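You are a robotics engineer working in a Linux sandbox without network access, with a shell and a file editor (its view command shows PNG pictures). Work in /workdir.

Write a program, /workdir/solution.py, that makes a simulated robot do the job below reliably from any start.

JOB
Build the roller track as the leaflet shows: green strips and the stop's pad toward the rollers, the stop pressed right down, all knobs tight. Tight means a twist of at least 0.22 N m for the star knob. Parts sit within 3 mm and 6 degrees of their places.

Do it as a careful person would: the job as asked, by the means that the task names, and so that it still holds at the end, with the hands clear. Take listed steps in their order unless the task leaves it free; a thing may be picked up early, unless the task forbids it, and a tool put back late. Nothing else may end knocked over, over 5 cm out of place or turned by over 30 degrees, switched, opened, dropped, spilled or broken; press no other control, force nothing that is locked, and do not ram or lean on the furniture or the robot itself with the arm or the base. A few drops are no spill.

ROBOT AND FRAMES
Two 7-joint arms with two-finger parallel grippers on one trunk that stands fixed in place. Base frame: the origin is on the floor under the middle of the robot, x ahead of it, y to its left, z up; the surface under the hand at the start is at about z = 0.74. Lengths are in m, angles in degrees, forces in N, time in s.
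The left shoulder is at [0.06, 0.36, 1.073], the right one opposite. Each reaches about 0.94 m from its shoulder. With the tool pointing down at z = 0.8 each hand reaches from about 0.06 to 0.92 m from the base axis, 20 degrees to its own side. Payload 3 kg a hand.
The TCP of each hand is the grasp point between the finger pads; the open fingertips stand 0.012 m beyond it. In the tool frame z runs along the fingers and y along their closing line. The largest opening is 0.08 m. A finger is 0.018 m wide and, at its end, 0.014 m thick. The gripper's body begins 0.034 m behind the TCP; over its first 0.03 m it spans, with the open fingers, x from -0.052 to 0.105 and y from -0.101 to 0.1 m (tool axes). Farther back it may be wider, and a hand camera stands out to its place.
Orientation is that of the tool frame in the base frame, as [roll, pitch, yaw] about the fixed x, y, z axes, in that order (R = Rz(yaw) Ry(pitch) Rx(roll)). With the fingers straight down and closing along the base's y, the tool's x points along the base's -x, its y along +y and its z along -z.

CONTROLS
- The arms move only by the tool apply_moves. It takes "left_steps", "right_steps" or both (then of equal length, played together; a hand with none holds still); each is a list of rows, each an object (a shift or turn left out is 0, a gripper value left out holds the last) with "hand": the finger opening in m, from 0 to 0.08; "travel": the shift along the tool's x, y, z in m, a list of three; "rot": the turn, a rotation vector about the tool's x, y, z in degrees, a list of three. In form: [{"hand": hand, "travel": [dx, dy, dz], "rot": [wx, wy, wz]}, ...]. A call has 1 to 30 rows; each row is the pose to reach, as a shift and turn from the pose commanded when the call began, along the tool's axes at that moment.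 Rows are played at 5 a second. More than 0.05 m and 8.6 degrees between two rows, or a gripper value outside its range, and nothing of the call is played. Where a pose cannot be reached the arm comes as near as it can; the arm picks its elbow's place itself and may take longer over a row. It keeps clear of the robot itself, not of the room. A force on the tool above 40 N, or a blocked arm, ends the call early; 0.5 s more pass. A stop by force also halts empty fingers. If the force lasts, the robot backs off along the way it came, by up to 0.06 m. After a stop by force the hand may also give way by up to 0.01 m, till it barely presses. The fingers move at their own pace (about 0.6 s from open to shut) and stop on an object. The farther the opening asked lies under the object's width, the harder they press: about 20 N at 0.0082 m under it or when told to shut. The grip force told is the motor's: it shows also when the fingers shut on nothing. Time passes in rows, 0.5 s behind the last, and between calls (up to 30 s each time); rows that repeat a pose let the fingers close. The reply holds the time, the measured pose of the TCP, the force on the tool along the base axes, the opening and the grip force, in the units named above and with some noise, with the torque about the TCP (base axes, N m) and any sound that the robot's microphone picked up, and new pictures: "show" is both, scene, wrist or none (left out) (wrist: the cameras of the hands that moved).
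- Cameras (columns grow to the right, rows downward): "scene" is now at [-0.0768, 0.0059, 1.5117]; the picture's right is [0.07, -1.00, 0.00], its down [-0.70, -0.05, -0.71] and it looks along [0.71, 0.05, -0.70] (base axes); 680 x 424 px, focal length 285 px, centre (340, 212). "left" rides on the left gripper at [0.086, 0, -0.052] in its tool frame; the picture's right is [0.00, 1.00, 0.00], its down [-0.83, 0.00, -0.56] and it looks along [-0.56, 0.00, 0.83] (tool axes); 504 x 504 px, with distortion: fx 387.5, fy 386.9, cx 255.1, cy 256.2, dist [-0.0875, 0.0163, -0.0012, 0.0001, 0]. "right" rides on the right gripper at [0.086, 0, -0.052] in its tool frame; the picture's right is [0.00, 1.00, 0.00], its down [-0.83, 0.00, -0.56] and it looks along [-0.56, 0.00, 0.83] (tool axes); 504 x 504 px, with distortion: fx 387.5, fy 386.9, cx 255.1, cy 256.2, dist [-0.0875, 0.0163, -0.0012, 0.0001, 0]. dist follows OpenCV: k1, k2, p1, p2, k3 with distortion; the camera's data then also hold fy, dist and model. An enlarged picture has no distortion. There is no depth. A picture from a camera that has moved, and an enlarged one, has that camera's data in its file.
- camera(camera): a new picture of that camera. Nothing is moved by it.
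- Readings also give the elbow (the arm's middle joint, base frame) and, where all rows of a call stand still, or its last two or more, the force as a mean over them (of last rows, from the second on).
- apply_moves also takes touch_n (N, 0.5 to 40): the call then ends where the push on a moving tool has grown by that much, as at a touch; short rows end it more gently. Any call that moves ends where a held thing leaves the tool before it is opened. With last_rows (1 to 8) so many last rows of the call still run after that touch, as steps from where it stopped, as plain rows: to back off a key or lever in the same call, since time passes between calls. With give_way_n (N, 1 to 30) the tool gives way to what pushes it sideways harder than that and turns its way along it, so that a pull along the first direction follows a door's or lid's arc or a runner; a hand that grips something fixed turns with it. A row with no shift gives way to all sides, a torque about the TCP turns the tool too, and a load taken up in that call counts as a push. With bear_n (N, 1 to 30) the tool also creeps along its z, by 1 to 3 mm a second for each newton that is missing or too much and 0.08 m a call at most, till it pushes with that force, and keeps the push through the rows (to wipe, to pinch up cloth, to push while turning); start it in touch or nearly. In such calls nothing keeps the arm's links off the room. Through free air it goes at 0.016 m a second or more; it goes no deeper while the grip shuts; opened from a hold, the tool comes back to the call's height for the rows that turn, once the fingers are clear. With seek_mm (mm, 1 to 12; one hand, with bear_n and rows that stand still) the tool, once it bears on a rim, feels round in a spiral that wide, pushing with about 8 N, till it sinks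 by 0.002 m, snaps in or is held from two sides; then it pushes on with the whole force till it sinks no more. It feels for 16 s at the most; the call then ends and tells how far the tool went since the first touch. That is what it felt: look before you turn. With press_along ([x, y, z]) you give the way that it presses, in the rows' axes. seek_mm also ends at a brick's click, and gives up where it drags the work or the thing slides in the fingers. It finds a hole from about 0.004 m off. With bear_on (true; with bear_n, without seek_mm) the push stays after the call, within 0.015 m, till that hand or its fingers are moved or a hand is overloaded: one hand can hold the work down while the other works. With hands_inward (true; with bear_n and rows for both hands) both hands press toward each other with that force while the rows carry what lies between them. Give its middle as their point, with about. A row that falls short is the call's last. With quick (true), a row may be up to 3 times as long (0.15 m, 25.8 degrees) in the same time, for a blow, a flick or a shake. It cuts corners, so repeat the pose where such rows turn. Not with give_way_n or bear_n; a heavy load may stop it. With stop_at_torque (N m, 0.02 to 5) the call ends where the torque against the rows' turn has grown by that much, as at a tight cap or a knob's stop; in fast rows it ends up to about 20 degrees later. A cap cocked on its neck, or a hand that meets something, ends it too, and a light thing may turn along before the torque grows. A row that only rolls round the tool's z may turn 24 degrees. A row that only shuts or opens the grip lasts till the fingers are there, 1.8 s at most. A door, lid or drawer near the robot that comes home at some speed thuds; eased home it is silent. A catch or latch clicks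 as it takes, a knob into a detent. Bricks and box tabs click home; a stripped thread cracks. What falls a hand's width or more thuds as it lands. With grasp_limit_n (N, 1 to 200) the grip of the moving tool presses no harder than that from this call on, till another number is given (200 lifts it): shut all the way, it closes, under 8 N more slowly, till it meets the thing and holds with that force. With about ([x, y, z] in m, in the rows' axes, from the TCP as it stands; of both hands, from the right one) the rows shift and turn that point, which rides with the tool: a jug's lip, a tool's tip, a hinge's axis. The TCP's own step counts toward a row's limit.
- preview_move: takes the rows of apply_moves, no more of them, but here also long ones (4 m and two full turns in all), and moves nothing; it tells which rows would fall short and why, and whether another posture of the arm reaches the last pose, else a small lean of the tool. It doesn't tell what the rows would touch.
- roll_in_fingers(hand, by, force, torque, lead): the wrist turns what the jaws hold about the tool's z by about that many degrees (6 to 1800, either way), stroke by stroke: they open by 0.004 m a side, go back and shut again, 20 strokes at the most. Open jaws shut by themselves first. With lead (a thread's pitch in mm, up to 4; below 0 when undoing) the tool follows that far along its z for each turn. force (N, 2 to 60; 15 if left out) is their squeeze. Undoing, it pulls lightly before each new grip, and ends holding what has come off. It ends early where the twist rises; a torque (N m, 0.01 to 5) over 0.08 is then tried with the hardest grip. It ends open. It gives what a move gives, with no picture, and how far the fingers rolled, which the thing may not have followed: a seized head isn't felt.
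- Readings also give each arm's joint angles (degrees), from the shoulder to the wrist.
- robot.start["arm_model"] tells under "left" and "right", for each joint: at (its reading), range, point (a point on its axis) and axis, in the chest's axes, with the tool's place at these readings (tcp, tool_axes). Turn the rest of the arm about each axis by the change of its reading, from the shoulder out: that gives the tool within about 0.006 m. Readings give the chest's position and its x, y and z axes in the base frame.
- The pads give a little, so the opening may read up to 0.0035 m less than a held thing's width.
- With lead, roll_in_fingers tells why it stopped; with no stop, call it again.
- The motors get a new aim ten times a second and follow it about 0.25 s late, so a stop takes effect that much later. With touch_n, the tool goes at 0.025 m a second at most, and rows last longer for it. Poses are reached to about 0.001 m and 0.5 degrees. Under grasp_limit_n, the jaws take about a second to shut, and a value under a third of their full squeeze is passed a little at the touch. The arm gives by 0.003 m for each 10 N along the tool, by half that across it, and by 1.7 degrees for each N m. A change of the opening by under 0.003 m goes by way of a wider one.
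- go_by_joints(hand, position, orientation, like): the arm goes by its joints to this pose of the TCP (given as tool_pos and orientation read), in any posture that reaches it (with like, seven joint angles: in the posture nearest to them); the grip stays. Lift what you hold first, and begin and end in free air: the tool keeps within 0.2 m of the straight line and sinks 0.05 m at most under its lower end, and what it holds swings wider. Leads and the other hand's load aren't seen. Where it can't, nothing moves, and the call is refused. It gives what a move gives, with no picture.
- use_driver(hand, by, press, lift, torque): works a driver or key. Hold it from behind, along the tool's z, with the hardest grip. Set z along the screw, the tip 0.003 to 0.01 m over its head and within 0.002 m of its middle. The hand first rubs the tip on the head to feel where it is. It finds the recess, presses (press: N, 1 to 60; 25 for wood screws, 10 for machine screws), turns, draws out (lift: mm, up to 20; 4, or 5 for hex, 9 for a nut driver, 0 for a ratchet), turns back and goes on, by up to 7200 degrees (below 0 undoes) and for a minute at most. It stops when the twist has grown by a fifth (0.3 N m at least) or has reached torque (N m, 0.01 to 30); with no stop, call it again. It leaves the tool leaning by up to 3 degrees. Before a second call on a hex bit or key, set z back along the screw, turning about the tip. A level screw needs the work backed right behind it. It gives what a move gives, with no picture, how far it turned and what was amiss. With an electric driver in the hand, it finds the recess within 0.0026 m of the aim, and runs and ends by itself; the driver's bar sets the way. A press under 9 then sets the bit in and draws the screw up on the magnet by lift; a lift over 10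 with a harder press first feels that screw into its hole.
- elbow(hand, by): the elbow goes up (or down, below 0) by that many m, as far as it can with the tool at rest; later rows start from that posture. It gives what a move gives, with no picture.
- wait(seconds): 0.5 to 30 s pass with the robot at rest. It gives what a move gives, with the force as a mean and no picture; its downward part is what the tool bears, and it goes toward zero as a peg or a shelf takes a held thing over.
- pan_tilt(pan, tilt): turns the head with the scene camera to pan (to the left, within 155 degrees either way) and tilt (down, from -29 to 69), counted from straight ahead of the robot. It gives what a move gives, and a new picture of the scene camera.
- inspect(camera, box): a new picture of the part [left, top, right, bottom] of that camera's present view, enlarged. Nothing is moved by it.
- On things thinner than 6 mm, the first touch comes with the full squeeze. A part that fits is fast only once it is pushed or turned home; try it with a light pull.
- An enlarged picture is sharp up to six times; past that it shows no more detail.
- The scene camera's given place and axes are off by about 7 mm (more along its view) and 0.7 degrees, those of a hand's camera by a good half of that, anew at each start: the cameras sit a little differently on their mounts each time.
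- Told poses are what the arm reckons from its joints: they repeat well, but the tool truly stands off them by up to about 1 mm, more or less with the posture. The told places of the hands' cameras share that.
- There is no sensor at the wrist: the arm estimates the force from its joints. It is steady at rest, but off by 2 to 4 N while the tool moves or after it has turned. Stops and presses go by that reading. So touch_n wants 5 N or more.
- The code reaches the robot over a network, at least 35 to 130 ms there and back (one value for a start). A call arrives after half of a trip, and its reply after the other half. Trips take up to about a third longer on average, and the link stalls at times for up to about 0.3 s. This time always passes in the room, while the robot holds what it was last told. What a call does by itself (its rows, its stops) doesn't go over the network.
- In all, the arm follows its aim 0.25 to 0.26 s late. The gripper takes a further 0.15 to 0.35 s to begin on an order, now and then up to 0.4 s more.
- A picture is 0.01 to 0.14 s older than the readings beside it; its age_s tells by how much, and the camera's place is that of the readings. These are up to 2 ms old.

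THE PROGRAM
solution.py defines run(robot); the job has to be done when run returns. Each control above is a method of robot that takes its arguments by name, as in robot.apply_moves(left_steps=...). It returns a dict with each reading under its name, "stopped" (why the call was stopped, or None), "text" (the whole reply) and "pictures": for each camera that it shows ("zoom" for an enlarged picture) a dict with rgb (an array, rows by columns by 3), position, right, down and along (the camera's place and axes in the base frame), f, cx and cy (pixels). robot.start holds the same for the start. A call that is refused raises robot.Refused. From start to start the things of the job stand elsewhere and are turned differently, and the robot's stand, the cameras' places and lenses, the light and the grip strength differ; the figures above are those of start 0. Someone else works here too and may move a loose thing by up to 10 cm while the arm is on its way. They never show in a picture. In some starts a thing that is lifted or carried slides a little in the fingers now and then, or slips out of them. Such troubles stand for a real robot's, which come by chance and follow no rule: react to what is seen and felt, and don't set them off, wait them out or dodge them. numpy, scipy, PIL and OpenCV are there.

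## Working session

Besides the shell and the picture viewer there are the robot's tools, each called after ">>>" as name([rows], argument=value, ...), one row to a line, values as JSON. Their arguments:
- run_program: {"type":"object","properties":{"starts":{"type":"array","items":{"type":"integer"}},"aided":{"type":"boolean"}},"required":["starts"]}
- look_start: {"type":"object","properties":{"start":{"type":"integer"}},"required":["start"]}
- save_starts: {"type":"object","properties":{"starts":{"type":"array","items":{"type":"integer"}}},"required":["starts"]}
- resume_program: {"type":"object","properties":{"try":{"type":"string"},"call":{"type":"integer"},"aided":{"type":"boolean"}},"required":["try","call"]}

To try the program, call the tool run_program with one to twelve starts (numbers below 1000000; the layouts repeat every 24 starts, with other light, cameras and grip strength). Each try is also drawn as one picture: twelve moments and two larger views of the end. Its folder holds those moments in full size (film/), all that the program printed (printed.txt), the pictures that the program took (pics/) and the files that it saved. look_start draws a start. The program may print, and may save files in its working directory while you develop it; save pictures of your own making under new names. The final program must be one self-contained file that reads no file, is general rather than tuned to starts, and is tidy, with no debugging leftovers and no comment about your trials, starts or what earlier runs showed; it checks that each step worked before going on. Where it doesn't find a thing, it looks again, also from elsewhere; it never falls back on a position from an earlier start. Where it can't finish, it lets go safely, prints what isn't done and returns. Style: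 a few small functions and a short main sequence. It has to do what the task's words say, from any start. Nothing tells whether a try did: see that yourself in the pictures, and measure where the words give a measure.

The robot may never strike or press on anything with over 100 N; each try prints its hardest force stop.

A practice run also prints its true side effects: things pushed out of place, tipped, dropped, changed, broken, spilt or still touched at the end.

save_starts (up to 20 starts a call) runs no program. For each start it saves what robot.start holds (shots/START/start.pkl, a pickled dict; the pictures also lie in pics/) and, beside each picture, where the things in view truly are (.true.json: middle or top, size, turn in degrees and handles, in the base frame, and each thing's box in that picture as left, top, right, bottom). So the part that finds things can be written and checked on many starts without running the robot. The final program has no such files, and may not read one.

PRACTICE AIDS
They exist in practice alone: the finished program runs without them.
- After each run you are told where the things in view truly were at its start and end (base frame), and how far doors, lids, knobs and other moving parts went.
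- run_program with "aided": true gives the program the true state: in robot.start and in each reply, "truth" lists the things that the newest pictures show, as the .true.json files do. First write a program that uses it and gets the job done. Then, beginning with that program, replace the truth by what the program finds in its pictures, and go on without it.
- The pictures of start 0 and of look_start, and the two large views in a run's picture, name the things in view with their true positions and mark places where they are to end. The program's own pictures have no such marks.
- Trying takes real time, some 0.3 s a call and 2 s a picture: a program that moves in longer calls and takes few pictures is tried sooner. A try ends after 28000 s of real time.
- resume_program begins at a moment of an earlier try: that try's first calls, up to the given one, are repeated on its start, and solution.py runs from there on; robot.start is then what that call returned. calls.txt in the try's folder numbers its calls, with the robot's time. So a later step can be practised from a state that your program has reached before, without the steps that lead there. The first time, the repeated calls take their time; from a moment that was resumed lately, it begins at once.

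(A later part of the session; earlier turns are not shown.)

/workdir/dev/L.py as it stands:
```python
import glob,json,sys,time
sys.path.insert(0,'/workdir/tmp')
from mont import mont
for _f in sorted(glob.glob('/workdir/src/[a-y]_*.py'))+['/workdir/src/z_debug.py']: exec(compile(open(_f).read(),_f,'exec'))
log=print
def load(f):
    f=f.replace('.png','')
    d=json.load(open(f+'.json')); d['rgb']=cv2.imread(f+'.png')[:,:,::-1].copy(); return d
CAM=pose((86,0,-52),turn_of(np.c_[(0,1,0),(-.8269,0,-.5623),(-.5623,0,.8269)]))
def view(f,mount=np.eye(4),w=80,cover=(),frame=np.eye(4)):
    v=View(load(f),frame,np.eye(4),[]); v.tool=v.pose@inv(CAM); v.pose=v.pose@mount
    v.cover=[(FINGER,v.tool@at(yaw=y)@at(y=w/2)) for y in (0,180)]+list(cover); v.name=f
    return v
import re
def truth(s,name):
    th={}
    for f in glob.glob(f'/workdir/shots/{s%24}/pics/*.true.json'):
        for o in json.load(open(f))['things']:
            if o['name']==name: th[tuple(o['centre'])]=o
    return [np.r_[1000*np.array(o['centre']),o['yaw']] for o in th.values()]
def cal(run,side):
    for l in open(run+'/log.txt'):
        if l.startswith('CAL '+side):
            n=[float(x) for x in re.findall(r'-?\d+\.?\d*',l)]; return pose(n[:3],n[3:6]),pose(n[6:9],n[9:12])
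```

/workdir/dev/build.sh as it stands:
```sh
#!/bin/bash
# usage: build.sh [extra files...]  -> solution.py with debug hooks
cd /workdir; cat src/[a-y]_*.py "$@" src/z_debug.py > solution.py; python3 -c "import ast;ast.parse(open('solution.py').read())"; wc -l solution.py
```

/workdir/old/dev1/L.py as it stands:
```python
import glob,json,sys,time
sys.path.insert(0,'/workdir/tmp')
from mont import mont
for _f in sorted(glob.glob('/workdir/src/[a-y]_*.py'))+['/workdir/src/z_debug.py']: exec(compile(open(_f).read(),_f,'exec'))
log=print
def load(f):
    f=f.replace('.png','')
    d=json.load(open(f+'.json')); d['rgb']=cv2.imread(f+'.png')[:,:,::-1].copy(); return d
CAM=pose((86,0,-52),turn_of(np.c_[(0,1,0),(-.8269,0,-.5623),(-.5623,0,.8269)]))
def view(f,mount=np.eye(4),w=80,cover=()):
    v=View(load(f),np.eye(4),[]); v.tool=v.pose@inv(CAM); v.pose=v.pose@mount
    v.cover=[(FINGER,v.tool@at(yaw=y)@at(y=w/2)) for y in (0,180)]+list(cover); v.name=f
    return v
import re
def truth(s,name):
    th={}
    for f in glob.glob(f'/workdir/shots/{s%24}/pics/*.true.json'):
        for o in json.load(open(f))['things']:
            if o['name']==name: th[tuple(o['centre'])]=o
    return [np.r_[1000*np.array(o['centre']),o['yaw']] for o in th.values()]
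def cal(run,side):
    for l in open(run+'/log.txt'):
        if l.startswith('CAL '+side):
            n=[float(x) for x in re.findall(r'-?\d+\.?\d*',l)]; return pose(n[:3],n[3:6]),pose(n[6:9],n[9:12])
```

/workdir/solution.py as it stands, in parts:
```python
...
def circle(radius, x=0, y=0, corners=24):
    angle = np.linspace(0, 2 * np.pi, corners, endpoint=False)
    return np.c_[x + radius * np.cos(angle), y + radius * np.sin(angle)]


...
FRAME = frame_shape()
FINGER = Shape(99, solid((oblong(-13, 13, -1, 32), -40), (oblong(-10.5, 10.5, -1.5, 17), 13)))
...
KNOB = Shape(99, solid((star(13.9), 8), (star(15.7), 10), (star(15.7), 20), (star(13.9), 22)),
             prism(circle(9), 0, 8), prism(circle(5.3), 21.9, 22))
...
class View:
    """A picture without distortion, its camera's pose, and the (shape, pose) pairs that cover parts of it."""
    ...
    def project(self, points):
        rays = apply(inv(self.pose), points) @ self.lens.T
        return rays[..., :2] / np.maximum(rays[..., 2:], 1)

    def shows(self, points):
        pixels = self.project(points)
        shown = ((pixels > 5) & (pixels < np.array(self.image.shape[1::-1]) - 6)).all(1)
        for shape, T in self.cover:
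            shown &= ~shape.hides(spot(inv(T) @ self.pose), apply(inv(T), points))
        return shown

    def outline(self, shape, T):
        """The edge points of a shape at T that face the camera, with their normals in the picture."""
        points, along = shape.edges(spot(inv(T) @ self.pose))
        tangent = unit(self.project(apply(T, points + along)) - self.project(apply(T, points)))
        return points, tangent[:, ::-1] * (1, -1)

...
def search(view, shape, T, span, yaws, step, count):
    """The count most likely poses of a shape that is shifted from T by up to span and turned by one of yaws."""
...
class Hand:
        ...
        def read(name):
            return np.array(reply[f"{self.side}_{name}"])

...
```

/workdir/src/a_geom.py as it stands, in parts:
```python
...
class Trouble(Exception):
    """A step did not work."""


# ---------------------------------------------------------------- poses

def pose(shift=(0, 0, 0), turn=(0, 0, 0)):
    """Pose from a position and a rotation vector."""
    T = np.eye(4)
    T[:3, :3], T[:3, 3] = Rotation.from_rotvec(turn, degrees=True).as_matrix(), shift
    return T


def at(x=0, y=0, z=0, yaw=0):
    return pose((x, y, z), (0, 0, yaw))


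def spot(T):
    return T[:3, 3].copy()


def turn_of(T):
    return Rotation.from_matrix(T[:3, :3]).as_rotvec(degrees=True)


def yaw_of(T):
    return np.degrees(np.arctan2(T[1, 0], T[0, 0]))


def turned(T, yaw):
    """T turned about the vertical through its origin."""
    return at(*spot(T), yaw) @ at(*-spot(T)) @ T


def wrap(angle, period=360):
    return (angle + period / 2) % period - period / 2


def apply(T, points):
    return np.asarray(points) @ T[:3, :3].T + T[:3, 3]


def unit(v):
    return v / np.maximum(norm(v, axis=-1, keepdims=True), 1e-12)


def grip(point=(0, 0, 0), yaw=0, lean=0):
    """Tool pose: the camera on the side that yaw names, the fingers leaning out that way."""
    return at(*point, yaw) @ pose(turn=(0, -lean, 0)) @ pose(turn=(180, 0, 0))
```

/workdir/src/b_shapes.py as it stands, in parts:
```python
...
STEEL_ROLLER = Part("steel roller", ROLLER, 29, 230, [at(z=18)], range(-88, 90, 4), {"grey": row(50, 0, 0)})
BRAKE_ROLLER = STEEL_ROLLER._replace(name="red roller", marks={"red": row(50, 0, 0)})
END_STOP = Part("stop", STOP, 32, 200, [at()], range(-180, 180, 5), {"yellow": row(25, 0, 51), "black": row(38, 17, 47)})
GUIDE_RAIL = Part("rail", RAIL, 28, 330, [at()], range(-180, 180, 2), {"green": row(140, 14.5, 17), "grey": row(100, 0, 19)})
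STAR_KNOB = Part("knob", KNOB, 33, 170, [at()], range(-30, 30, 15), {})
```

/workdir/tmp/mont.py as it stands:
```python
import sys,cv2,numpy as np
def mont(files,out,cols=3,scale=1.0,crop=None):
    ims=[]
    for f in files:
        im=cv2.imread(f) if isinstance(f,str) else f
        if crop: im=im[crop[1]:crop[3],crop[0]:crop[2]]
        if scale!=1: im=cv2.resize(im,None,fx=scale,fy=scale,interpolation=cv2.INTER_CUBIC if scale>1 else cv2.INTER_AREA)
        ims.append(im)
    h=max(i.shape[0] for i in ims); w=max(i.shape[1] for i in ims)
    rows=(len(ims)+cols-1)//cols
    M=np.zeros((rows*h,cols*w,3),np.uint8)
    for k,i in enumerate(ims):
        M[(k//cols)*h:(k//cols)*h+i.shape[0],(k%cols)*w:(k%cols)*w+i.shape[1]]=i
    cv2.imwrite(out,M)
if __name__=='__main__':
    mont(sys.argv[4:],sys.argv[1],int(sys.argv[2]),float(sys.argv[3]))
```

```bash
cd /workdir && cat > src/d_hand.py <<'E'


# ---------------------------------------------------------------- motion

def play(plan, step=45, turn=8, hold=0, width=None, **options):
    """Move the hands of plan, {hand: poses}, together along straight lines; tell if a touch or twist ended it."""
    paths = {hand: [hand.pose] for hand in plan}
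    for goals in zip(*plan.values()):
        legs = [(path, path[-1], spot(goal) - spot(path[-1]), turn_of(goal @ inv(path[-1])))
                for path, goal in zip(paths.values(), goals)]
        count = int(max(max(norm(shift) / step, norm(angle) / turn) for _, _, shift, angle in legs)) + 1
        for path, start, shift, angle in legs:
            path += [pose(spot(start) + shift * share, angle * share) @ pose(turn=turn_of(start))
                     for share in np.arange(1, count + 1) / count]
    jaws = {} if width is None else {"hand": width / 1000}
    for first in range(0, len(path) - 1 + hold, 30):
        for hand, path in paths.items():
            start, *rows = (path + path[-1:] * hold)[first:first + 31]
            options[hand.side + "_steps"] = [dict(jaws, travel=(spot(T) / 1000).tolist(), rot=turn_of(T).tolist())
                                             for T in inv(start) @ rows]
        reply = hand.robot.apply_moves(**options)
        for hand in plan:
            hand.note(reply)
        check(not any("out of reach" in key for key in reply), "a pose is out of reach")
        if reply["stopped"]:
            check("asked" in reply["stopped"], reply["stopped"])
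            return True
    return False


class Hand:
    """An arm with its gripper and camera."""

    def __init__(self, robot, side):
        self.robot, self.side, self.sign = robot, side, 1 if side == "left" else -1
        self.frame = at(800, 0, 740)  # the frame's pose as this arm reckons it; till it is found, the table ahead
        self.mount = at()  # how the camera stands off its told place
        self.held = self.source = None  # a held part's pose in the hand, and where it lay
        self.note(robot.wait(seconds=0.5))

    def note(self, reply):
        position, angles, width = [reply[f"{self.side}_{name}"] for name in ("tool_pos", "orientation", "width")]
        turn = Rotation.from_euler("xyz", angles, degrees=True).as_rotvec(degrees=True)
        self.pose, self.width = inv(self.frame) @ pose(1000 * np.array(position), turn), 1000 * width

    def move(self, *goals, **options):
        return play({self: goals or [self.pose]}, **options)

    def shift(self, x=0, y=0, z=0, **options):
        return self.move(at(x, y, z) @ self.pose, **options)

    def jaws(self, width):
        self.move(width=width, hold=1)

    def twist(self, T):
        """How far the wrist is wound from the middle of its range at a pose."""
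        return wrap(self.sign * yaw_of(T) - 115)

    def reaches(self, T):
        """Whether the wrist, 225 mm behind the fingers and 23 degrees aside, is within the arm's length."""
        ray = spot(self.frame @ T) - (60, 360 * self.sign, 1073)
        angle = np.arccos(unit(ray) @ T[:3, 2]) - np.radians(23)
        return ray @ ray + 225 ** 2 - 450 * norm(ray) * np.cos(angle) < 713 ** 2

    def travel(self, goal, height=150, **options):
        """Go up, across and down to a pose, turning the way that the wrist allows."""
        start, end = [at(z=max(height - spot(T)[2], 0)) @ T for T in (self.pose, goal)]
        half = pose((spot(end) - spot(start)) / 2) @ turned(start, self.sign * (self.twist(end) - self.twist(start)) / 2)
        self.move(start, half, end, goal, step=30, hold=1, **options)

    def swing(self, goal):
        """Go by the joints to a pose high above the table, with the elbow up and the wrist straight."""
        if spot(self.pose)[2] < 190:
            self.shift(z=200 - spot(self.pose)[2])
        T = self.frame @ goal
        self.note(self.robot.go_by_joints(
            hand=self.side, position=(spot(T) / 1000).tolist(), like=[10, 40, 5, 100, 0, 30, self.twist(goal) - 50],
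            orientation=Rotation.from_matrix(T[:3, :3]).as_euler("xyz", degrees=True).tolist()))

    def rest(self):
        aside = grip((-200, 400 * self.sign, 260), 90 * self.sign)
        if norm(spot(aside) - spot(self.pose)) > 20:
            self.swing(aside)

    def look(self):
        fingers = [(FINGER, self.pose @ at(yaw=yaw) @ at(y=self.width / 2)) for yaw in (0, 180)]
        return View(self.robot.camera(camera=self.side)["pictures"][self.side], self.frame, self.mount, fingers)


def aim(point, distance, yaw, lean):
    """Tool pose from which the hand's camera looks at a point."""
    return grip(point, yaw, lean) @ at(0.56 * distance - 86, 0, 52 - 0.83 * distance)
E
cat > src/e_skills.py <<'E'


# ---------------------------------------------------------------- finding, taking and setting down

LYING = (4, 4, 2, 0.3, 0.3, 4)  # how far a part may be off, along and about the frame's axes
GRIPPED = (3, 1.5, 3, 1, 4, 1)  # the same, in the tool's axes
built = []  # the (shape, pose) pairs of the parts that are in place


def find_frame(hand):
    """Find the frame and, from four views of it, how the hand's camera sits."""
    views = []
    for x, y, distance, yaw, lean in (0, 20, 300, 165, 0), (0, 50, 260, 90, 0), (10, 60, 260, 20, 20), (50, 80, 220, -20, 45):
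        hand.move(aim((x, y * hand.sign, 45), distance, yaw * hand.sign, lean), hold=1)
        views.append(hand.look())
    for view in views:
        guess, _ = max((fit([view], FRAME, T, (8, 8, 6, 1, 1, 2)) for T in search(view, FRAME, at(), 120, range(-10, 11, 2), 4, 4)),
                       key=lambda found: found[1])
        x, quality = adjust(lambda x: [(v, FRAME, v.pose @ inv(v.pose @ pose(x[6:9], x[9:])) @ guess @ pose(x[:3], x[3:6])) for v in views],
                            (8, 8, 6, 1, 1, 2, 5, 5, 5, 1, 1, 1), 16)
        if quality > 0.35:
            T = guess @ pose(x[:3], x[3:6])
            hand.frame, hand.pose, hand.mount = hand.frame @ T, inv(T) @ hand.pose, pose(x[6:9], x[9:])
            return
    raise Trouble("the frame isn't found")


def sightings(hand, part):
    """Places where the part seems to lie: where it was last let go, then as seen from several sides."""
    if part.name in left_at:
        yield left_at.pop(part.name)
    for x, y, distance, yaw, lean in (-90, 340, 420, 90, 25), (-130, 280, 520, 180, 20), (-80, 60, 420, 150, 20), (-90, 480, 420, 90, 25):
        hand.swing(aim((x, y * hand.sign, 0), distance, yaw * hand.sign, lean))
        found = recognise(hand.look(), part, at(x, y * hand.sign) @ part.rests, 290, 12)
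        for T, quality in sorted(found, key=lambda found: (found[1] < 0.48, spot(found[0])[0])):
            if quality > 0.27 and (abs(spot(T)[:2] - (0, -19)) > (100, 195)).any():
                yield T


def find(hand, part, grips):
    """The pose of a loose part, seen from near, and the first of grips(pose) that the hand reaches."""
    for T in sightings(hand, part):
        for G in [G for G in grips(T) if hand.reaches(G)][:1]:
            hand.travel(G @ inv(grip()) @ aim((0, 0, 0), part.sight, 0, 0) if G[2, 0] > 0.4 else
                        aim(spot(G), part.sight, yaw_of(G), part.sight / 8 - 16), height=spot(G)[2], width=80)
            found = recognise(hand.look(), part, [T], 16, 6)
            if found and found[0][1] > 0.35:
                return found[0][0], min(grips(found[0][0]), key=lambda other: norm(turn_of(inv(G) @ other)))
    raise Trouble(f"no loose {part.name} is found within reach")


def take(hand, part, grips):
    """Find a part and grip it, unless it has been moved meanwhile."""
    T, G = find(hand, part, grips)
    hand.move(at(z=45) @ G, width=part.width + 16)
    check(lower([hand], spot(hand.pose)[2] - spot(G)[2], 8) < 3, f"the fingers don't get round the {part.name}")
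    seen, quality = fit([hand.look()], part.shape, T, (2, 2, 1, 0.3, 0.3, 1), 14)
    check(quality > 0.2 and apart(part, seen, T) < 5, f"the {part.name} has moved")
    hand.jaws(0)
    check(abs(hand.width - part.width) < 3, f"the fingers don't hold the {part.name}")
    hand.held, hand.source = inv(hand.pose) @ seen, seen


def apart(part, T, other):
    """The farthest that a point of the part lies apart at two poses."""
    return norm(apply(T, part.shape.points) - apply(other, part.shape.points), axis=1).max()


def lower(hands, depth, step=2):
    """Lower the hands by depth, or till they meet something twice in the same place; tell what is left of it."""
    goal = spot(hands[0].pose)[2] - depth
    for _ in range(4):
        touched = play({hand: [at(z=-depth) @ hand.pose] for hand in hands}, step, touch_n=10)
        before, depth = depth, spot(hands[0].pose)[2] - goal
        if not touched or depth < 2.5 or before - depth < 1:
            break
    return depth


def measure(hands, part, T, spread, axes=None):
    """The pose of a part near T, measured against the frame around it."""
    views = [hand.look() for hand in hands]
    for view in views:
        fingers, view.cover = view.cover, view.cover + built + [(part.shape, T)]
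        off, quality = fit([view], FRAME, at(), (1.5, 1.5, 1.5, 0.1, 0.1, 0.1))
        view.cover = fingers
        if quality > 0.25:
            view.pose = inv(off) @ view.pose
    T, quality = max((fit(views, part.shape, T, spread, reach, axes) for reach in (6, 14, 30, 60)), key=lambda found: found[1])
    check(quality > 0.2, f"the {part.name} isn't seen where it should be")
    return T


def set_down(hand, part, seat, gap, helpers=(), tolerance=1):
    """Carry the held part to gap above a seat, line it up by sight, lower it and let go."""
    def held_pose():
        T = measure([hand, *helpers], part, hand.pose @ hand.held, GRIPPED, hand.pose)
        hand.held = inv(hand.pose) @ T
        return T

    above = at(z=gap) @ seat
    hand.travel(at(z=20) @ above @ inv(hand.held))
    for _ in range(3):
        for _ in range(6):
            if apart(part, held_pose(), above) < tolerance:
                break
            hand.move(above @ inv(hand.held), step=8, hold=1)
            hand.move(above @ inv(hand.held), hold=1)
        lower([hand], gap + 1.5)
        if apart(part, held_pose(), seat) < 2 + tolerance + 10 * (seat is STOP_SEAT):
            left_at[part.name] = hand.pose @ hand.held
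            return
        hand.shift(z=spot(above)[2] - spot(hand.pose @ hand.held)[2], step=4)
    raise Trouble(f"the {part.name} doesn't go into its place")


def let_go(hand):
    hand.held = None
    hand.jaws(min(hand.width + 10, 80))
    hand.shift(z=60, step=20, hold=1)


def confirm(hands, part, seat, tolerance=2.5):
    """Check that a part sits in its place, and count it as built."""
    T = left_at[part.name] = measure(hands, part, seat, (1.5, 1.5, 1.5, 1, 1, 1))
    check(norm(spot(T) - spot(seat)) < tolerance and apart(part, T, seat) < 4, f"the {part.name} doesn't sit right")
    built.append((part.shape, left_at.pop(part.name)))
E
sed -i 's/^built = \[\].*/&\nleft_at = {}  # by name, the pose at which a loose part was last set down/' src/e_skills.py
cat > src/f_steps.py <<'E'


# ---------------------------------------------------------------- the steps

STOP_SEAT = at(0, -190, 36)


def fit_roller(hand, part, slot, off_centre=0):
    take(hand, part, lambda T: [grip(apply(T, (off_centre, 0, 2)), yaw_of(T), lean) for lean in (30, 40)])
    set_down(hand, part, at(0, slot, 40), 20)
    let_go(hand)
    confirm([hand], part, at(0, slot, 40), 3)


def pass_stop(left):
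    """Stand the stop on the near bar, where the right hand gets at it."""
    take(left, END_STOP, lambda T: [T @ grip((0, 4, 42), yaw, lean) for yaw, lean in ((180, -10), (0, 28))])
    set_down(left, END_STOP, at(-79, 0, 50, -90), 8, tolerance=2)
    let_go(left)


def fit_stop(right):
    take(right, END_STOP, lambda T: [T @ grip((0, 4, 42))])
    set_down(right, END_STOP, STOP_SEAT, 19)
    let_go(right)


def press_stop(right):
    right.travel(STOP_SEAT @ grip((0, 0, 80)), height=130, width=0)
    lower([right], 14, 4)
    right.move(hold=12, bear_n=28)
    right.shift(z=20)
    right.move(aim(apply(STOP_SEAT, (0, 0, 40)), 150, -40, 0), width=80, hold=1)
    confirm([right], END_STOP, STOP_SEAT, 1.5)


def fit_near_rail(right, left):
    seat = at(-79, 0, 50, -90)
    take(right, GUIDE_RAIL, lambda T: [T @ grip((0, 3, 16))])
    left.swing(aim((-79, 200, 130), 220, 90, 0))
    left.move(aim((-79, 150, 85), 220, 90, 0), width=80)
    set_down(right, GUIDE_RAIL, seat, 33, [left], 1.3)
    let_go(right)
    confirm([right, left], GUIDE_RAIL, seat)


def pass_far_rail(left):
    """Lay the rail on the rollers: no hand reaches the middle of its place, so both take it from here by its ends."""
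    take(left, GUIDE_RAIL, lambda T: [T @ grip((0, 3, 17), 180)])
    set_down(left, GUIDE_RAIL, at(-28, 55, 54.5, 84), 10, tolerance=3)
    let_go(left)


def end_grip(hand, out):
    """Tool pose, in the far rail's axes, with the outer fingertip of the open hand at the rail's end."""
    return grip((hand.sign * (156 + out), 0, 11), -90, 28) @ pose(turn=(-16 * hand.sign, 0, 0)) @ at(0, 40 * hand.sign, -12)


def fit_far_rail(*hands):
    seat, T = at(79, 0, 50, 90), left_at[GUIDE_RAIL.name]
    for hand in hands:
        hand.swing(at(z=130) @ T @ end_grip(hand, 40))
    play({hand: [at(z=70) @ T @ end_grip(hand, 10)] for hand in hands}, width=80, hold=1)
    T = measure(hands, GUIDE_RAIL, T, LYING)
    play({hand: [at(z=30) @ T @ end_grip(hand, 8)] for hand in hands})
    play({hand: [T @ end_grip(hand, 8)] for hand in hands}, step=10, touch_n=10)
    play({hand: [T @ end_grip(hand, -10)] for hand in hands}, step=2, hold=2)
    across = at(*spot(seat), yaw_of(seat) - yaw_of(T)) @ at(*-spot(T))
    play({hand: [at(z=34) @ hand.pose, at(z=38) @ across @ hand.pose] for hand in hands}, step=4, turn=2, hold=1)
    held = inv(hands[0].pose) @ at(z=38) @ seat
    for _ in range(6):
        T = measure(hands, GUIDE_RAIL, hands[0].pose @ held, (3, 3, 3, 1, 3, 1))
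        held, holes = inv(hands[0].pose) @ T, [(112 * hand.sign, 0, 0) for hand in hands]
        misses = apply(at(z=32) @ seat, holes) - apply(T, holes)
        if abs(misses).max() < 0.6:
            break
        misses[:, 1] = misses[:, 1].mean()
        play({hand: [pose(miss) @ hand.pose] for hand, miss in zip(hands, misses)}, step=2, hold=1)
    check(lower(hands, 25) < 4, "the rail doesn't go onto its studs")
    play({hand: [at(y=18 * hand.sign) @ hand.pose, at(-20, 18 * hand.sign, 50) @ hand.pose] for hand in hands}, step=5, hold=1)
    confirm(hands, GUIDE_RAIL, seat)


def take_knob(hand, least_lean):
    take(hand, STAR_KNOB, lambda T: [grip(apply(T, (0, 0, 16 + lean / 12)), yaw * hand.sign, lean)
                                     for yaw, lean in ((150, 0), (10, 35), (10, 45)) if lean >= least_lean])


def pass_knob(right):
    take_knob(right, 0)
    set_down(right, STAR_KNOB, at(-165, 0, 0, yaw_of(right.source)), 8, tolerance=3)
    let_go(right)


def wrist_range(hand, stud):
    """The yaw at which a stroke on this knob begins, how far it goes, and the hand's lean."""
    return (23 - 17 * hand.sign, 46, 35) if spot(stud)[0] > 0 else (60 + 70 * hand.sign, 120, 0)


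def stroke(hand, start, angle, **options):
    """Grip the knob, turn it clockwise, let go and go back; tell if the twist rose."""
    rose = hand.move(hand.pose, turned(hand.pose, -angle), width=0, **options)
    hand.held = None
    hand.move(hand.pose, start, width=44)
    return rose


def start_knob(hand, stud):
    yaw, sweep, lean = wrist_range(hand, stud)
    take_knob(hand, lean)
    set_down(hand, STAR_KNOB, stud @ at(z=7.5, yaw=yaw + yaw_of(hand.source) - yaw_of(hand.pose)), 6, tolerance=0.8)
    stroke(hand, stud @ grip((0, 0, 19), yaw, lean), sweep)
    see_knob(hand, stud @ at(z=7))


def see_knob(hand, T):
    """The pose of a knob on its stud, near T but turned any way."""
    view = hand.look()
    seen, quality = max((fit([view], KNOB, turned(T, yaw), (1, 1, 3, 1, 1, 10), 10) for yaw in (0, -20, 20)), key=lambda found: found[1])
    check(quality > 0.25 and norm(spot(seen - T)[:2]) < 3, "the knob isn't on its stud")
    return at(*spot(T)[:2], spot(seen)[2], yaw_of(seen))


def tighten_knob(hand, stud):
    """Run the knob down onto the rail, then twist it slowly till it follows no more."""
    yaw, sweep, lean = wrist_range(hand, stud)
    start = stud @ grip((0, 0, 19), yaw, lean)
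    if norm(spot(hand.pose - start)) > 5:
        hand.travel(start, width=44)
    T = see_knob(hand, stud @ at(z=5))
    for _ in range(10):
        rose = any(stroke(hand, start, sweep, stop_at_torque=0.2) for _ in range(round(360 / sweep)))
        before, T = T, see_knob(hand, T)
        if spot((T if rose else before) - stud)[2] < 1.5:
            break
    for _ in range(12):
        stroke(hand, start, 25, turn=2, stop_at_torque=0.4)
        before, T = T, see_knob(hand, T)
        if abs(wrap(yaw_of(T) - yaw_of(before), 60)) < 3:
            hand.shift(z=30, hold=1)
            return confirm([hand], STAR_KNOB, turned(stud, yaw_of(T)))
    raise Trouble("the knob doesn't get tight")


# ---------------------------------------------------------------- the job

def back_off(hand):
    """Put back what the hand holds, and take the hand away."""
    if hand.held is not None and hand.width > 10:
        hand.travel(at(z=20) @ hand.source @ inv(hand.held))
        lower([hand], 22, 4)
    let_go(hand)


def attempt(hands, step, *arguments):
    """Do a step with the other hand out of the way; try it anew if it doesn't work."""
    busy = [hand for hand in hands if any(hand is argument for argument in arguments)]
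    for tries_left in range(3, -1, -1):
        try:
            for hand in hands:
                if hand not in busy or len(busy) > 1:
                    hand.rest()
            return step(*arguments)
        except (Trouble, hands[0].robot.Refused) as trouble:
            print(f"{step.__name__}: {trouble}")
            for hand in busy:
                back_off(hand)
            if not tries_left:
                raise


def job(left, right):
    steps = [(find_frame, right), (find_frame, left),
             (fit_roller, left, STEEL_ROLLER, 140), (fit_roller, left, STEEL_ROLLER, 84),
             (fit_roller, right, STEEL_ROLLER, 28), (fit_roller, right, STEEL_ROLLER, -28),
             (fit_roller, left, BRAKE_ROLLER, -84, -22), (fit_roller, right, STEEL_ROLLER, -140),
             (pass_stop, left), (fit_stop, right), (press_stop, right),
             (fit_near_rail, right, left), (pass_far_rail, left), (fit_far_rail, left, right)]
    for hand, x in (left, 79), (left, -79), (right, -79), (right, 79):
        stud = at(x, 112 * hand.sign, 70)
        steps += [(pass_knob, right)] * (hand is left) + [(start_knob, hand, stud), (tighten_knob, hand, stud)]
    return steps


def run(robot):
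    hands = Hand(robot, "left"), Hand(robot, "right")
    steps = job(*hands)
    try:
        while steps:
            attempt(hands, *steps[0])
            del steps[0]
        print("The roller track is built.")
    except (Trouble, robot.Refused):
        print("Not done:", ", ".join(step.__name__ for step, *_ in steps))
    for hand in hands:
        hand.rest()
E
python3 - <<'E'
def sub(f,a,b):
    s=open(f).read(); assert s.count(a)==1,(f,a,s.count(a)); open(f,'w').write(s.replace(a,b))
sub('/workdir/src/a_geom.py','''    """A step did not work."""
''','''    """A step did not work."""


def check(condition, complaint):
    if not condition:
        raise Trouble(complaint)
''')
E
cat > src/z_debug.py <<'E'


# ================= DEBUG (development only)
import pickle, os, time, traceback, sys, json
np.set_printoptions(precision=2, suppress=True, linewidth=220)
def log(*a):
    with open('log.txt', 'a') as f: print(*a, file=f)
def vs(v, n=1): return '[' + ' '.join(f'{x:.{n}f}' for x in v) + ']'
def ps(T): return f'{vs(spot(T))} {vs(turn_of(T))}'
CALL = [0]
_note = Hand.note
def note(s, r):
    _note(s, r); s.r = r
    extra = {k: v for k, v in r.items() if not k.startswith(('left_', 'right_', 'chest', 'head', 'time', 'text', 'pictures', 'truth', 'stopped', 'arm_model', 'stops so')) and 'joints allow' not in k}
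    z = s.pose[:3, 2]; st = r['stopped'] or ''
    if 'asked' in st: st = 'TWIST' if 'torque' in st else 'TOUCH'
    log(f"  #{CALL[0]}", s.side[0], r['time'], vs(spot(s.pose)), f'yaw {yaw_of(s.pose):.1f} lean {np.degrees(np.arccos(min(1, -z[2]))):.1f}', 'F', vs(r[s.side + '_wrist_force']), 'M', vs(r[s.side + '_ft_torque'], 2), 'w', round(float(s.width), 1), r[s.side + '_grip_force'], 'q', vs(r[s.side + '_joint angles'], 0), st, extra or '')
Hand.note = note
_look = Hand.look
def look(s, *a, **k):
    v = _look(s, *a, **k); v.name = f'{CALL[0]:04d}_{s.side[0]}'
    with open('views.txt', 'a') as f: print(json.dumps([v.name, s.frame.tolist(), s.mount.tolist(), s.pose.tolist(), s.width]), file=f)
    return v
Hand.look = look
def overlay(v, items, scale=2):
    im = cv2.resize(v.image[:, :, ::-1].clip(0, 255).astype(np.uint8), None, fx=scale, fy=scale, interpolation=cv2.INTER_CUBIC)
    for (sh, T), col in zip(items, [(0, 0, 255), (255, 80, 0), (0, 200, 0), (255, 0, 255)] * 9):
        P = apply(T, v.outline(sh, T)[0]); P = P[v.shows(P)]
        for u in v.project(P): cv2.circle(im, tuple(np.round(((u + .5) * scale - .5) * 16).astype(int).tolist()), 16, col, -1, cv2.LINE_AA, 4)
    return im
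def shape_name(sh): return next((k for k, v in globals().items() if v is sh), '?')
def dump(v, *items): cv2.imwrite(f'o_{getattr(v, "name", "x")}.jpg', overlay(v, items, 1.5), [cv2.IMWRITE_JPEG_QUALITY, 80])
DEBUG_FITS = [True]
_fit = fit
def fit(views, shape, T, spread, *a):
    T1, q = _fit(views, shape, T, spread, *a)
    f = sys._getframe(1)
    while f.f_code.co_name.startswith('<'): f = f.f_back
    if DEBUG_FITS and f.f_code.co_name not in ('recognise', 'find_frame'):
        log('    fit', f.f_code.co_name, views[0].name, shape_name(shape), a[:1], 'd', vs(spot(T1 - T)), vs(turn_of(T1 @ inv(T))), 'at', ps(T1), f'q {q:.2f}')
        for v in views:
            b = v.__dict__.setdefault('best', {})
            if q >= b.get(shape, (0, 0))[0]:
                b[shape] = q, T1; dump(v, *[(s, t[1]) for s, t in reversed(b.items())])
    return T1, q
_recognise = recognise
def recognise(view, part, *a):
    found = _recognise(view, part, *a)
    if DEBUG_FITS:
        log('    seen', view.name, part.name, *[f'{vs(spot(T))}{yaw_of(T):.0f}:{q:.2f}' for T, q in found[:6]]); dump(view, *[(part.shape, T) for T, q in found[:4 if a[1] > 50 else 1]])
    return found
_adjust = adjust
def adjust(model, spread, reach):
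    x, q = _adjust(model, spread, reach)
    if len(spread) > 6: log('CAL', vs(x, 2), f'q {q:.2f}')
    return x, q
_check = check
def check(c, text):
    if not c: log('TROUBLE', CALL[0], text)
    _check(c, text)
STEP = [0]
_attempt = attempt
def attempt(hands, step, *a):
    with open('states.txt', 'a') as f:
        print(json.dumps(dict(step=STEP[0], call=CALL[0], cal=[(h.frame.tolist(), h.mount.tolist()) for h in hands], built=[(shape_name(s), T.tolist()) for s, T in built], left_at={k: T.tolist() for k, T in left_at.items()})), file=f)
    if STEP[0] >= globals().get('UNTIL', 99): raise Trouble('until')
    log('STEP', STEP[0], step.__name__, a[0].side, 'call', CALL[0], time.strftime('%H:%M:%S')); STEP[0] += 1
    return _attempt(hands, step, *a)
_job = job
def job(*hands):
    steps = _job(*hands)
    if 'RESUME' in globals():
        for h, (f, m) in zip(hands, RESUME['cal']):
            h.pose = inv(np.array(f)) @ h.frame @ h.pose; h.frame, h.mount = np.array(f), np.array(m)
        built[:] = [(globals()[s], np.array(T)) for s, T in RESUME['built']]; left_at.update({k: np.array(T) for k, T in RESUME['left_at'].items()})
        STEP[0] = RESUME['step']; CALL[0] += RESUME['call']; steps = steps[STEP[0]:]
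        if 'PRE' in globals(): PRE(*hands)
    return steps
class Counting:
    def __init__(s, r): s._r = r
    def __getattr__(s, k):
        a = getattr(s._r, k)
        if k in ('start', 'Refused'): return a
        def f(**kw):
            CALL[0] += 1
            try: return a(**kw)
            except s._r.Refused as e:
                log('TROUBLE', CALL[0], 'refused', k, e); raise
        return f
_run = run
def run(robot):
    try: _run(Counting(robot))
    except Exception:
        log(traceback.format_exc()); print(traceback.format_exc()[-300:])
    log('END', CALL[0], time.strftime('%H:%M:%S'))
E
sed -i 's/^log=print/log=print; DEBUG_FITS.clear()/' dev/L.py
cat > dev/resume.sh <<'E'
#!/bin/bash
# resume.sh RUNDIR STEP [UNTIL] [extra files]  -> builds solution.py, prints the call to resume at
cd /workdir
python3 - "$1" "$2" "${3:-99}" <<'P'
import json,sys
s=[x for x in map(json.loads,open(f'runs/{sys.argv[1]}/states.txt')) if x['step']==int(sys.argv[2])][0]
open('tmp/resume.py','w').write(f'\nRESUME={s!r}\nUNTIL={sys.argv[3]}\n'); print('call',s['call'])
P
dev/build.sh tmp/resume.py "${@:4}"
E
chmod +x dev/resume.sh; dev/build.sh
```

```text
827 solution.py
```

>>> run_program(starts=[3])

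```text
start 3: the program ran to its end; ended at 311 s after 212 calls; force stops 0; side effects: none; picture: runs/022_start3/film.png
truly, at the start (base frame, m): steel roller middle [0.845, 0.357, 0.76], turned -116.0 degrees; steel roller middle [0.794, 0.252, 0.76], turned -116.0 degrees; steel roller middle [0.712, -0.253, 0.76], turned -90.0 degrees; steel roller middle [0.713, -0.311, 0.76], turned -90.0 degrees; brake roller middle [0.819, 0.305, 0.76], turned -116.0 degrees; steel roller middle [0.713, -0.369, 0.76], turned -90.0 degrees; guide rail middle [0.588, 0.272, 0.75], turned -101.0 degrees; guide rail middle [0.577, -0.242, 0.75], turned -96.0 degrees; star knob middle [0.624, -0.45, 0.751], turned -106.0 degrees; star knob middle [0.725, -0.5, 0.751], turned -80.0 degrees; star knob middle [0.851, -0.335, 0.751], turned -51.0 degrees; star knob middle [0.853, -0.483, 0.751], turned -106.0 degrees; end stop middle [0.754, 0.457, 0.766], turned -66.0 degrees; roller cradle middle [0.713, -0.311, 0.749], turned -90.0 degrees; roller cradle middle [0.819, 0.305, 0.749], turned -116.0 degrees
truly, at the end (base frame, m): steel roller middle [0.849, 0.355, 0.76], turned -114.0 degrees; steel roller middle [0.795, 0.251, 0.76], turned -115.0 degrees; steel roller middle [0.712, -0.253, 0.76], turned -90.0 degrees; steel roller middle [0.713, -0.311, 0.76], turned -90.0 degrees; brake roller middle [0.82, 0.304, 0.76], turned -115.0 degrees; steel roller middle [0.713, -0.369, 0.76], turned -90.0 degrees; guide rail middle [0.588, 0.272, 0.75], turned -101.0 degrees; guide rail middle [0.577, -0.242, 0.75], turned -96.0 degrees; star knob middle [0.624, -0.45, 0.751], turned -106.0 degrees; star knob middle [0.725, -0.5, 0.751], turned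 -80.0 degrees; star knob middle [0.851, -0.335, 0.751], turned -51.0 degrees; star knob middle [0.853, -0.483, 0.751], turned -106.0 degrees; end stop middle [0.754, 0.457, 0.766], turned -66.0 degrees; roller cradle middle [0.713, -0.311, 0.749], turned -90.0 degrees; roller cradle middle [0.82, 0.304, 0.749], turned -115.0 degrees
fit_roller: the steel roller doesn't go into its place
fit_roller: the steel roller doesn't go into its place
fit_roller: the steel roller doesn't go into its place
fit_roller: the steel roller doesn't go into its place
Not done: fit_roller, fit_roller, fit_roller, fit_roller, fit_roller, fit_roller, pass_stop, fit_stop, press_stop, fit_near_rail, pass_far_rail, fit_far_rail, pass_knob, start_knob, tighten_knob, pass_knob, start_knob, tighten_knob, start_knob, tighten_knob, start_knob, tighten_knob
```

```bash
cd /workdir; grep -hE "CAL|Error|TROUBLE|STEP|END" runs/022*/log.txt | cut -c1-200
```

```text
STEP 0 find_frame right call 2 03:49:00
CAL [4.84 1.73 -11.12 0.21 0.00 -0.04 -0.37 -2.73 12.28 -0.13 0.12 0.14] q 0.68
STEP 1 find_frame left call 11 03:49:17
CAL [5.00 -5.60 -7.85 -0.36 0.21 -0.33 -1.25 0.95 10.16 -0.00 -0.45 0.07] q 0.61
STEP 2 fit_roller left call 21 03:49:37
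END 212 03:58:00
```

```bash
cd /workdir && dev/lg 022 'NR>14 && NR<80' 190
```

```text
 #18 l 29.8 [10.5 60.0 218.6] yaw 20.0 lean 20.1 F [-0.4 -0.9 3.0] w 80.2 0.0 q [27 48 -4 68 -14 51 -128] 
 #20 l 32.0 [-12.5 102.4 164.1] yaw -19.7 lean 44.9 F [-0.4 1.0 3.9] w 80.2 0.0 q [17 42 -2 100 -31 -9 -152] 
CAL [5.00 -5.60 -7.85 -0.36 0.21 -0.33 -1.25 0.95 10.16 -0.00 -0.45 0.07] q 0.61
STEP 2 fit_roller left call 21 03:49:37
 #22 l 34.6 [-41.3 88.7 200.6] yaw -19.5 lean 45.1 F [-0.4 -0.8 4.5] w 80.2 0.1 q [14 38 2 101 -32 -5 -152] 
 #23 l 37.2 [-90.1 350.4 332.4] yaw 89.9 lean 24.6 F [0.2 0.2 3.0] w 80.2 0.1 q [25 27 -24 86 -15 72 -82] 
 seen 0024_l steel roller [17.2 345.1 18.1]-26:0.52 [-30.7 148.6 18.4]0:0.41 [-34.3 237.8 17.7]-23:0.35 [-0.9 112.6 17.9]-0:0.25 [20.6 351.0 17.9]-32:0.25 [-36.0 231.8 17.6]-15:0.25
 #25 l 46.2 [-11.7 360.2 161.3] yaw -25.6 lean 29.9 F [0.2 -0.9 4.4] w 80.2 0.1 q [-30 44 31 97 -13 18 -205] 
 seen 0026_l steel roller [17.5 344.6 18.5]-26:0.73 [16.8 343.0 18.5]-28:0.34 [19.0 348.7 18.4]-17:0.20 [14.9 339.5 18.8]-32:0.15 [3.5 351.6 18.7]-26:0.10 [30.2 338.7 18.8]-26:0.06
 #27 l 48.0 [17.7 344.4 66.3] yaw -25.6 lean 29.8 F [0.0 -0.9 4.2] w 44.8 0.0 q [-29 62 33 84 -32 18 -194] 
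 #28 l 50.5 [17.2 344.5 20.2] yaw -25.5 lean 29.9 F [-0.8 1.1 0.8] w 44.8 0.5 q [-27 67 31 80 -33 15 -194] 
 fit take 0029_l ROLLER (14,) d [0.6 0.1 0.8] [-0.0 0.0 -0.3] at [18.1 344.7 19.4] [-0.0 -0.0 -25.9] q 0.65
 #30 l 52.6 [17.1 344.3 20.2] yaw -25.6 lean 29.9 F [-0.4 0.8 -0.3] w 29.3 21.9 q [-27 67 31 80 -33 15 -194] 
 #31 l 56.6 [-1.3 139.7 80.2] yaw 0.3 lean 30.0 F [0.3 -1.3 -2.6] w 29.3 22.0 q [8 54 7 83 -40 18 -133] 
 fit measure 0032_l FRAME () d [0.1 -0.4 -0.5] [-0.0 -0.0 0.0] at [0.1 -0.4 -0.5] [-0.0 -0.0 0.0] q 0.72
 fit measure 0032_l ROLLER (6,) d [0.4 0.4 1.0] [-0.0 0.6 -0.1] at [-0.2 140.9 80.3] [-0.0 0.5 -0.0] q 0.65
 fit measure 0032_l ROLLER (14,) d [0.6 0.6 -0.1] [0.0 -1.3 -0.3] at [0.1 141.0 79.2] [0.0 -1.4 -0.2] q 0.47
 fit measure 0032_l ROLLER (30,) d [0.5 0.5 0.6] [0.0 -0.0 -0.2] at [-0.1 140.9 79.9] [-0.0 -0.1 -0.1] q 0.48
 fit measure 0032_l ROLLER (60,) d [0.7 0.7 -0.5] [0.0 -1.2 -0.5] at [0.1 141.2 78.8] [0.0 -1.3 -0.4] q 0.47
 #33 l 58.5 [-0.9 138.5 60.2] yaw 0.3 lean 30.5 F [-0.4 0.7 -2.0] w 29.3 22.2 q [10 57 5 81 -41 16 -132] 
 #34 l 59.5 [-0.9 138.7 60.1] yaw 0.3 lean 30.4 F [-0.2 0.5 -2.3] w 29.3 21.4 q [10 57 5 81 -41 16 -132] 
 fit measure 0035_l FRAME () d [0.1 -0.8 -0.7] [-0.0 -0.0 0.0] at [0.1 -0.8 -0.7] [-0.0 -0.0 0.0] q 0.64
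 fit measure 0035_l ROLLER (6,) d [-0.1 0.0 0.4] [-0.0 0.1 0.0] at [0.2 140.0 60.6] [-0.0 0.2 -0.0] q 0.54
 fit measure 0035_l ROLLER (14,) d [-0.1 0.0 0.4] [-0.0 -0.0 0.1] at [0.2 140.0 60.6] [-0.0 0.1 0.0] q 0.54
 fit measure 0035_l ROLLER (30,) d [-0.1 0.0 0.4] [-0.0 0.0 0.0] at [0.2 140.0 60.6] [-0.0 0.1 0.0] q 0.57
 fit measure 0035_l ROLLER (60,) d [-0.7 0.5 2.9] [0.0 -0.2 0.1] at [-0.4 140.4 63.2] [-0.0 -0.1 0.1] q 0.68
 #36 l 61.0 [-0.9 138.4 56.5] yaw 0.3 lean 30.4 F [0.2 0.3 -2.2] w 29.3 21.8 q [10 57 5 81 -41 16 -131] 
 #37 l 62.0 [-0.5 138.5 57.4] yaw 0.3 lean 30.4 F [0.4 0.9 -2.4] w 29.3 21.5 q [10 57 5 81 -41 16 -132] 
 fit measure 0038_l FRAME () d [-0.1 -0.5 -0.2] [-0.0 -0.0 0.0] at [-0.1 -0.5 -0.2] [-0.0 -0.0 0.0] q 0.66
 fit measure 0038_l ROLLER (6,) d [0.1 -0.1 -0.4] [-0.0 0.6 0.0] at [0.0 140.1 60.1] [-0.0 0.5 0.1] q 0.73
 fit measure 0038_l ROLLER (14,) d [0.0 -0.1 -0.3] [-0.0 0.6 0.1] at [0.0 140.1 60.1] [-0.0 0.5 0.2] q 0.73
 fit measure 0038_l ROLLER (30,) d [0.1 -0.1 -0.3] [-0.0 0.6 0.0] at [0.0 140.1 60.1] [-0.0 0.5 0.1] q 0.73
 fit measure 0038_l ROLLER (60,) d [0.1 -0.1 -0.3] [-0.0 0.6 0.0] at [0.0 140.1 60.1] [-0.0 0.5 0.2] q 0.73
 #39 l 65.2 [-0.5 138.2 40.6] yaw -0.2 lean 30.2 F [-1.7 0.6 6.7] w 29.3 22.0 q [10 59 5 79 -41 15 -132] 
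 fit measure 0040_l FRAME () d [0.3 -0.5 -0.5] [-0.0 0.0 -0.0] at [0.3 -0.5 -0.5] [-0.0 0.0 -0.0] q 0.56
 fit measure 0040_l ROLLER (6,) d [-0.2 0.5 1.9] [-0.0 0.6 0.2] at [-0.2 140.3 45.2] [-0.1 1.3 -0.2] q 0.60
 fit measure 0040_l ROLLER (14,) d [-0.3 0.5 2.0] [-0.0 0.7 0.1] at [-0.3 140.3 45.3] [-0.1 1.4 -0.3] q 0.65
 fit measure 0040_l ROLLER (30,) d [-0.3 0.5 2.0] [-0.0 0.6 0.2] at [-0.3 140.3 45.3] [-0.1 1.3 -0.2] q 0.63
 fit measure 0040_l ROLLER (60,) d [-0.3 0.5 2.0] [-0.0 0.7 0.1] at [-0.3 140.3 45.3] [-0.1 1.4 -0.3] q 0.65
 #41 l 67.1 [-0.8 138.4 49.9] yaw -0.2 lean 30.3 F [0.3 -0.6 -1.4] w 29.3 21.8 q [9 58 5 80 -41 16 -132] 
 fit measure 0042_l FRAME () d [0.0 -0.5 -0.2] [0.0 -0.0 0.0] at [0.0 -0.5 -0.2] [0.0 -0.0 0.0] q 0.55
 fit measure 0042_l ROLLER (6,) d [0.3 -0.5 -1.1] [0.0 -0.0 -0.2] at [-0.2 140.0 53.4] [-0.0 1.3 -0.4] q 0.61
 fit measure 0042_l ROLLER (14,) d [0.3 -0.5 -1.1] [0.0 -0.0 -0.2] at [-0.3 140.0 53.5] [-0.0 1.3 -0.4] q 0.66
 fit measure 0042_l ROLLER (30,) d [0.3 -0.5 -1.1] [0.0 -0.0 -0.2] at [-0.3 140.0 53.5] [-0.0 1.3 -0.4] q 0.71
 fit measure 0042_l ROLLER (60,) d [0.2 -0.5 -1.0] [0.0 0.0 -0.2] at [-0.3 140.0 53.6] [-0.0 1.3 -0.4] q 0.67
 #43 l 68.6 [0.2 138.1 57.0] yaw 0.3 lean 31.4 F [-0.4 -1.0 -1.3] w 29.3 21.6 q [10 57 4 81 -42 15 -130] 
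 #44 l 69.6 [-0.3 137.9 55.8] yaw 0.3 lean 31.8 F [-0.5 -0.6 -1.1] w 29.3 22.0 q [11 57 3 81 -42 14 -129] 
 fit measure 0045_l FRAME () d [-0.1 -0.4 -0.2] [0.0 -0.0 -0.0] at [-0.1 -0.4 -0.2] [0.0 -0.0 -0.0] q 0.58
 fit measure 0045_l ROLLER (6,) d [0.1 0.1 -0.5] [-0.0 -0.2 0.1] at [0.2 139.6 58.9] [-0.0 -0.4 0.1] q 0.63
 fit measure 0045_l ROLLER (14,) d [0.1 0.1 -0.5] [-0.0 -0.2 0.1] at [0.2 139.6 58.9] [-0.0 -0.4 0.1] q 0.63
 fit measure 0045_l ROLLER (30,) d [0.1 0.1 -0.5] [-0.0 -0.2 0.1] at [0.2 139.6 58.9] [-0.0 -0.4 0.1] q 0.68
 fit measure 0045_l ROLLER (60,) d [0.1 0.1 -0.4] [-0.0 -0.2 0.1] at [0.2 139.6 59.0] [-0.0 -0.4 0.1] q 0.67
 #46 l 71.1 [-1.1 139.1 57.6] yaw 0.3 lean 31.3 F [-0.5 -0.1 -0.9] w 29.3 21.6 q [10 57 4 81 -42 15 -130] 
 #47 l 72.1 [0.0 138.4 56.9] yaw -0.2 lean 31.3 F [-1.2 0.3 -0.9] w 29.3 22.0 q [10 57 4 81 -42 15 -131] 
 fit measure 0048_l FRAME () d [-0.2 -0.7 -0.1] [0.0 -0.0 0.0] at [-0.2 -0.7 -0.1] [0.0 -0.0 0.0] q 0.63
 fit measure 0048_l ROLLER (6,) d [-0.0 -0.2 -0.2] [0.0 -0.1 0.0] at [0.5 139.9 59.8] [-0.0 -0.1 -0.3] q 0.69
 fit measure 0048_l ROLLER (14,) d [-0.0 -0.2 -0.3] [0.0 -0.1 0.1] at [0.6 139.9 59.8] [-0.0 -0.1 -0.3] q 0.66
 fit measure 0048_l ROLLER (30,) d [-0.0 -0.2 -0.2] [0.0 -0.1 0.1] at [0.5 139.9 59.8] [-0.0 -0.1 -0.3] q 0.67
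 fit measure 0048_l ROLLER (60,) d [-0.0 -0.2 -0.2] [0.0 -0.1 0.1] at [0.5 139.9 59.8] [-0.0 -0.1 -0.3] q 0.65
 #49 l 75.7 [-0.1 138.1 40.6] yaw -0.2 lean 31.3 F [0.2 0.3 -0.6] w 29.3 21.7 q [10 59 4 80 -42 14 -130] TOUCH 
 #50 l 76.9 [0.1 138.1 40.6] yaw -0.1 lean 31.4 F [-2.5 1.7 7.8] w 29.3 21.4 q [10 60 4 80 -42 14 -130] 
 fit measure 0051_l FRAME () d [0.1 -0.4 -0.5] [-0.0 -0.0 0.0] at [0.1 -0.4 -0.5] [-0.0 -0.0 0.0] q 0.49
 fit measure 0051_l ROLLER (6,) d [-0.0 0.2 0.1] [-0.0 1.0 -0.0] at [0.6 139.8 43.6] [-0.0 0.9 -0.2] q 0.63
 fit measure 0051_l ROLLER (14,) d [-0.5 0.6 1.9] [-0.0 1.7 -0.1] at [0.1 140.1 45.4] [-0.0 1.5 -0.3] q 0.64
 fit measure 0051_l ROLLER (30,) d [-0.5 0.5 1.9] [-0.0 1.6 -0.0] at [0.1 140.1 45.4] [-0.0 1.5 -0.2] q 0.64
```

```bash
cd /workdir && python3 tmp/mont.py tmp/a.png 2 1 runs/022*/o_00{26,29,35,40}_l.jpg
```

```text
(no output)
```

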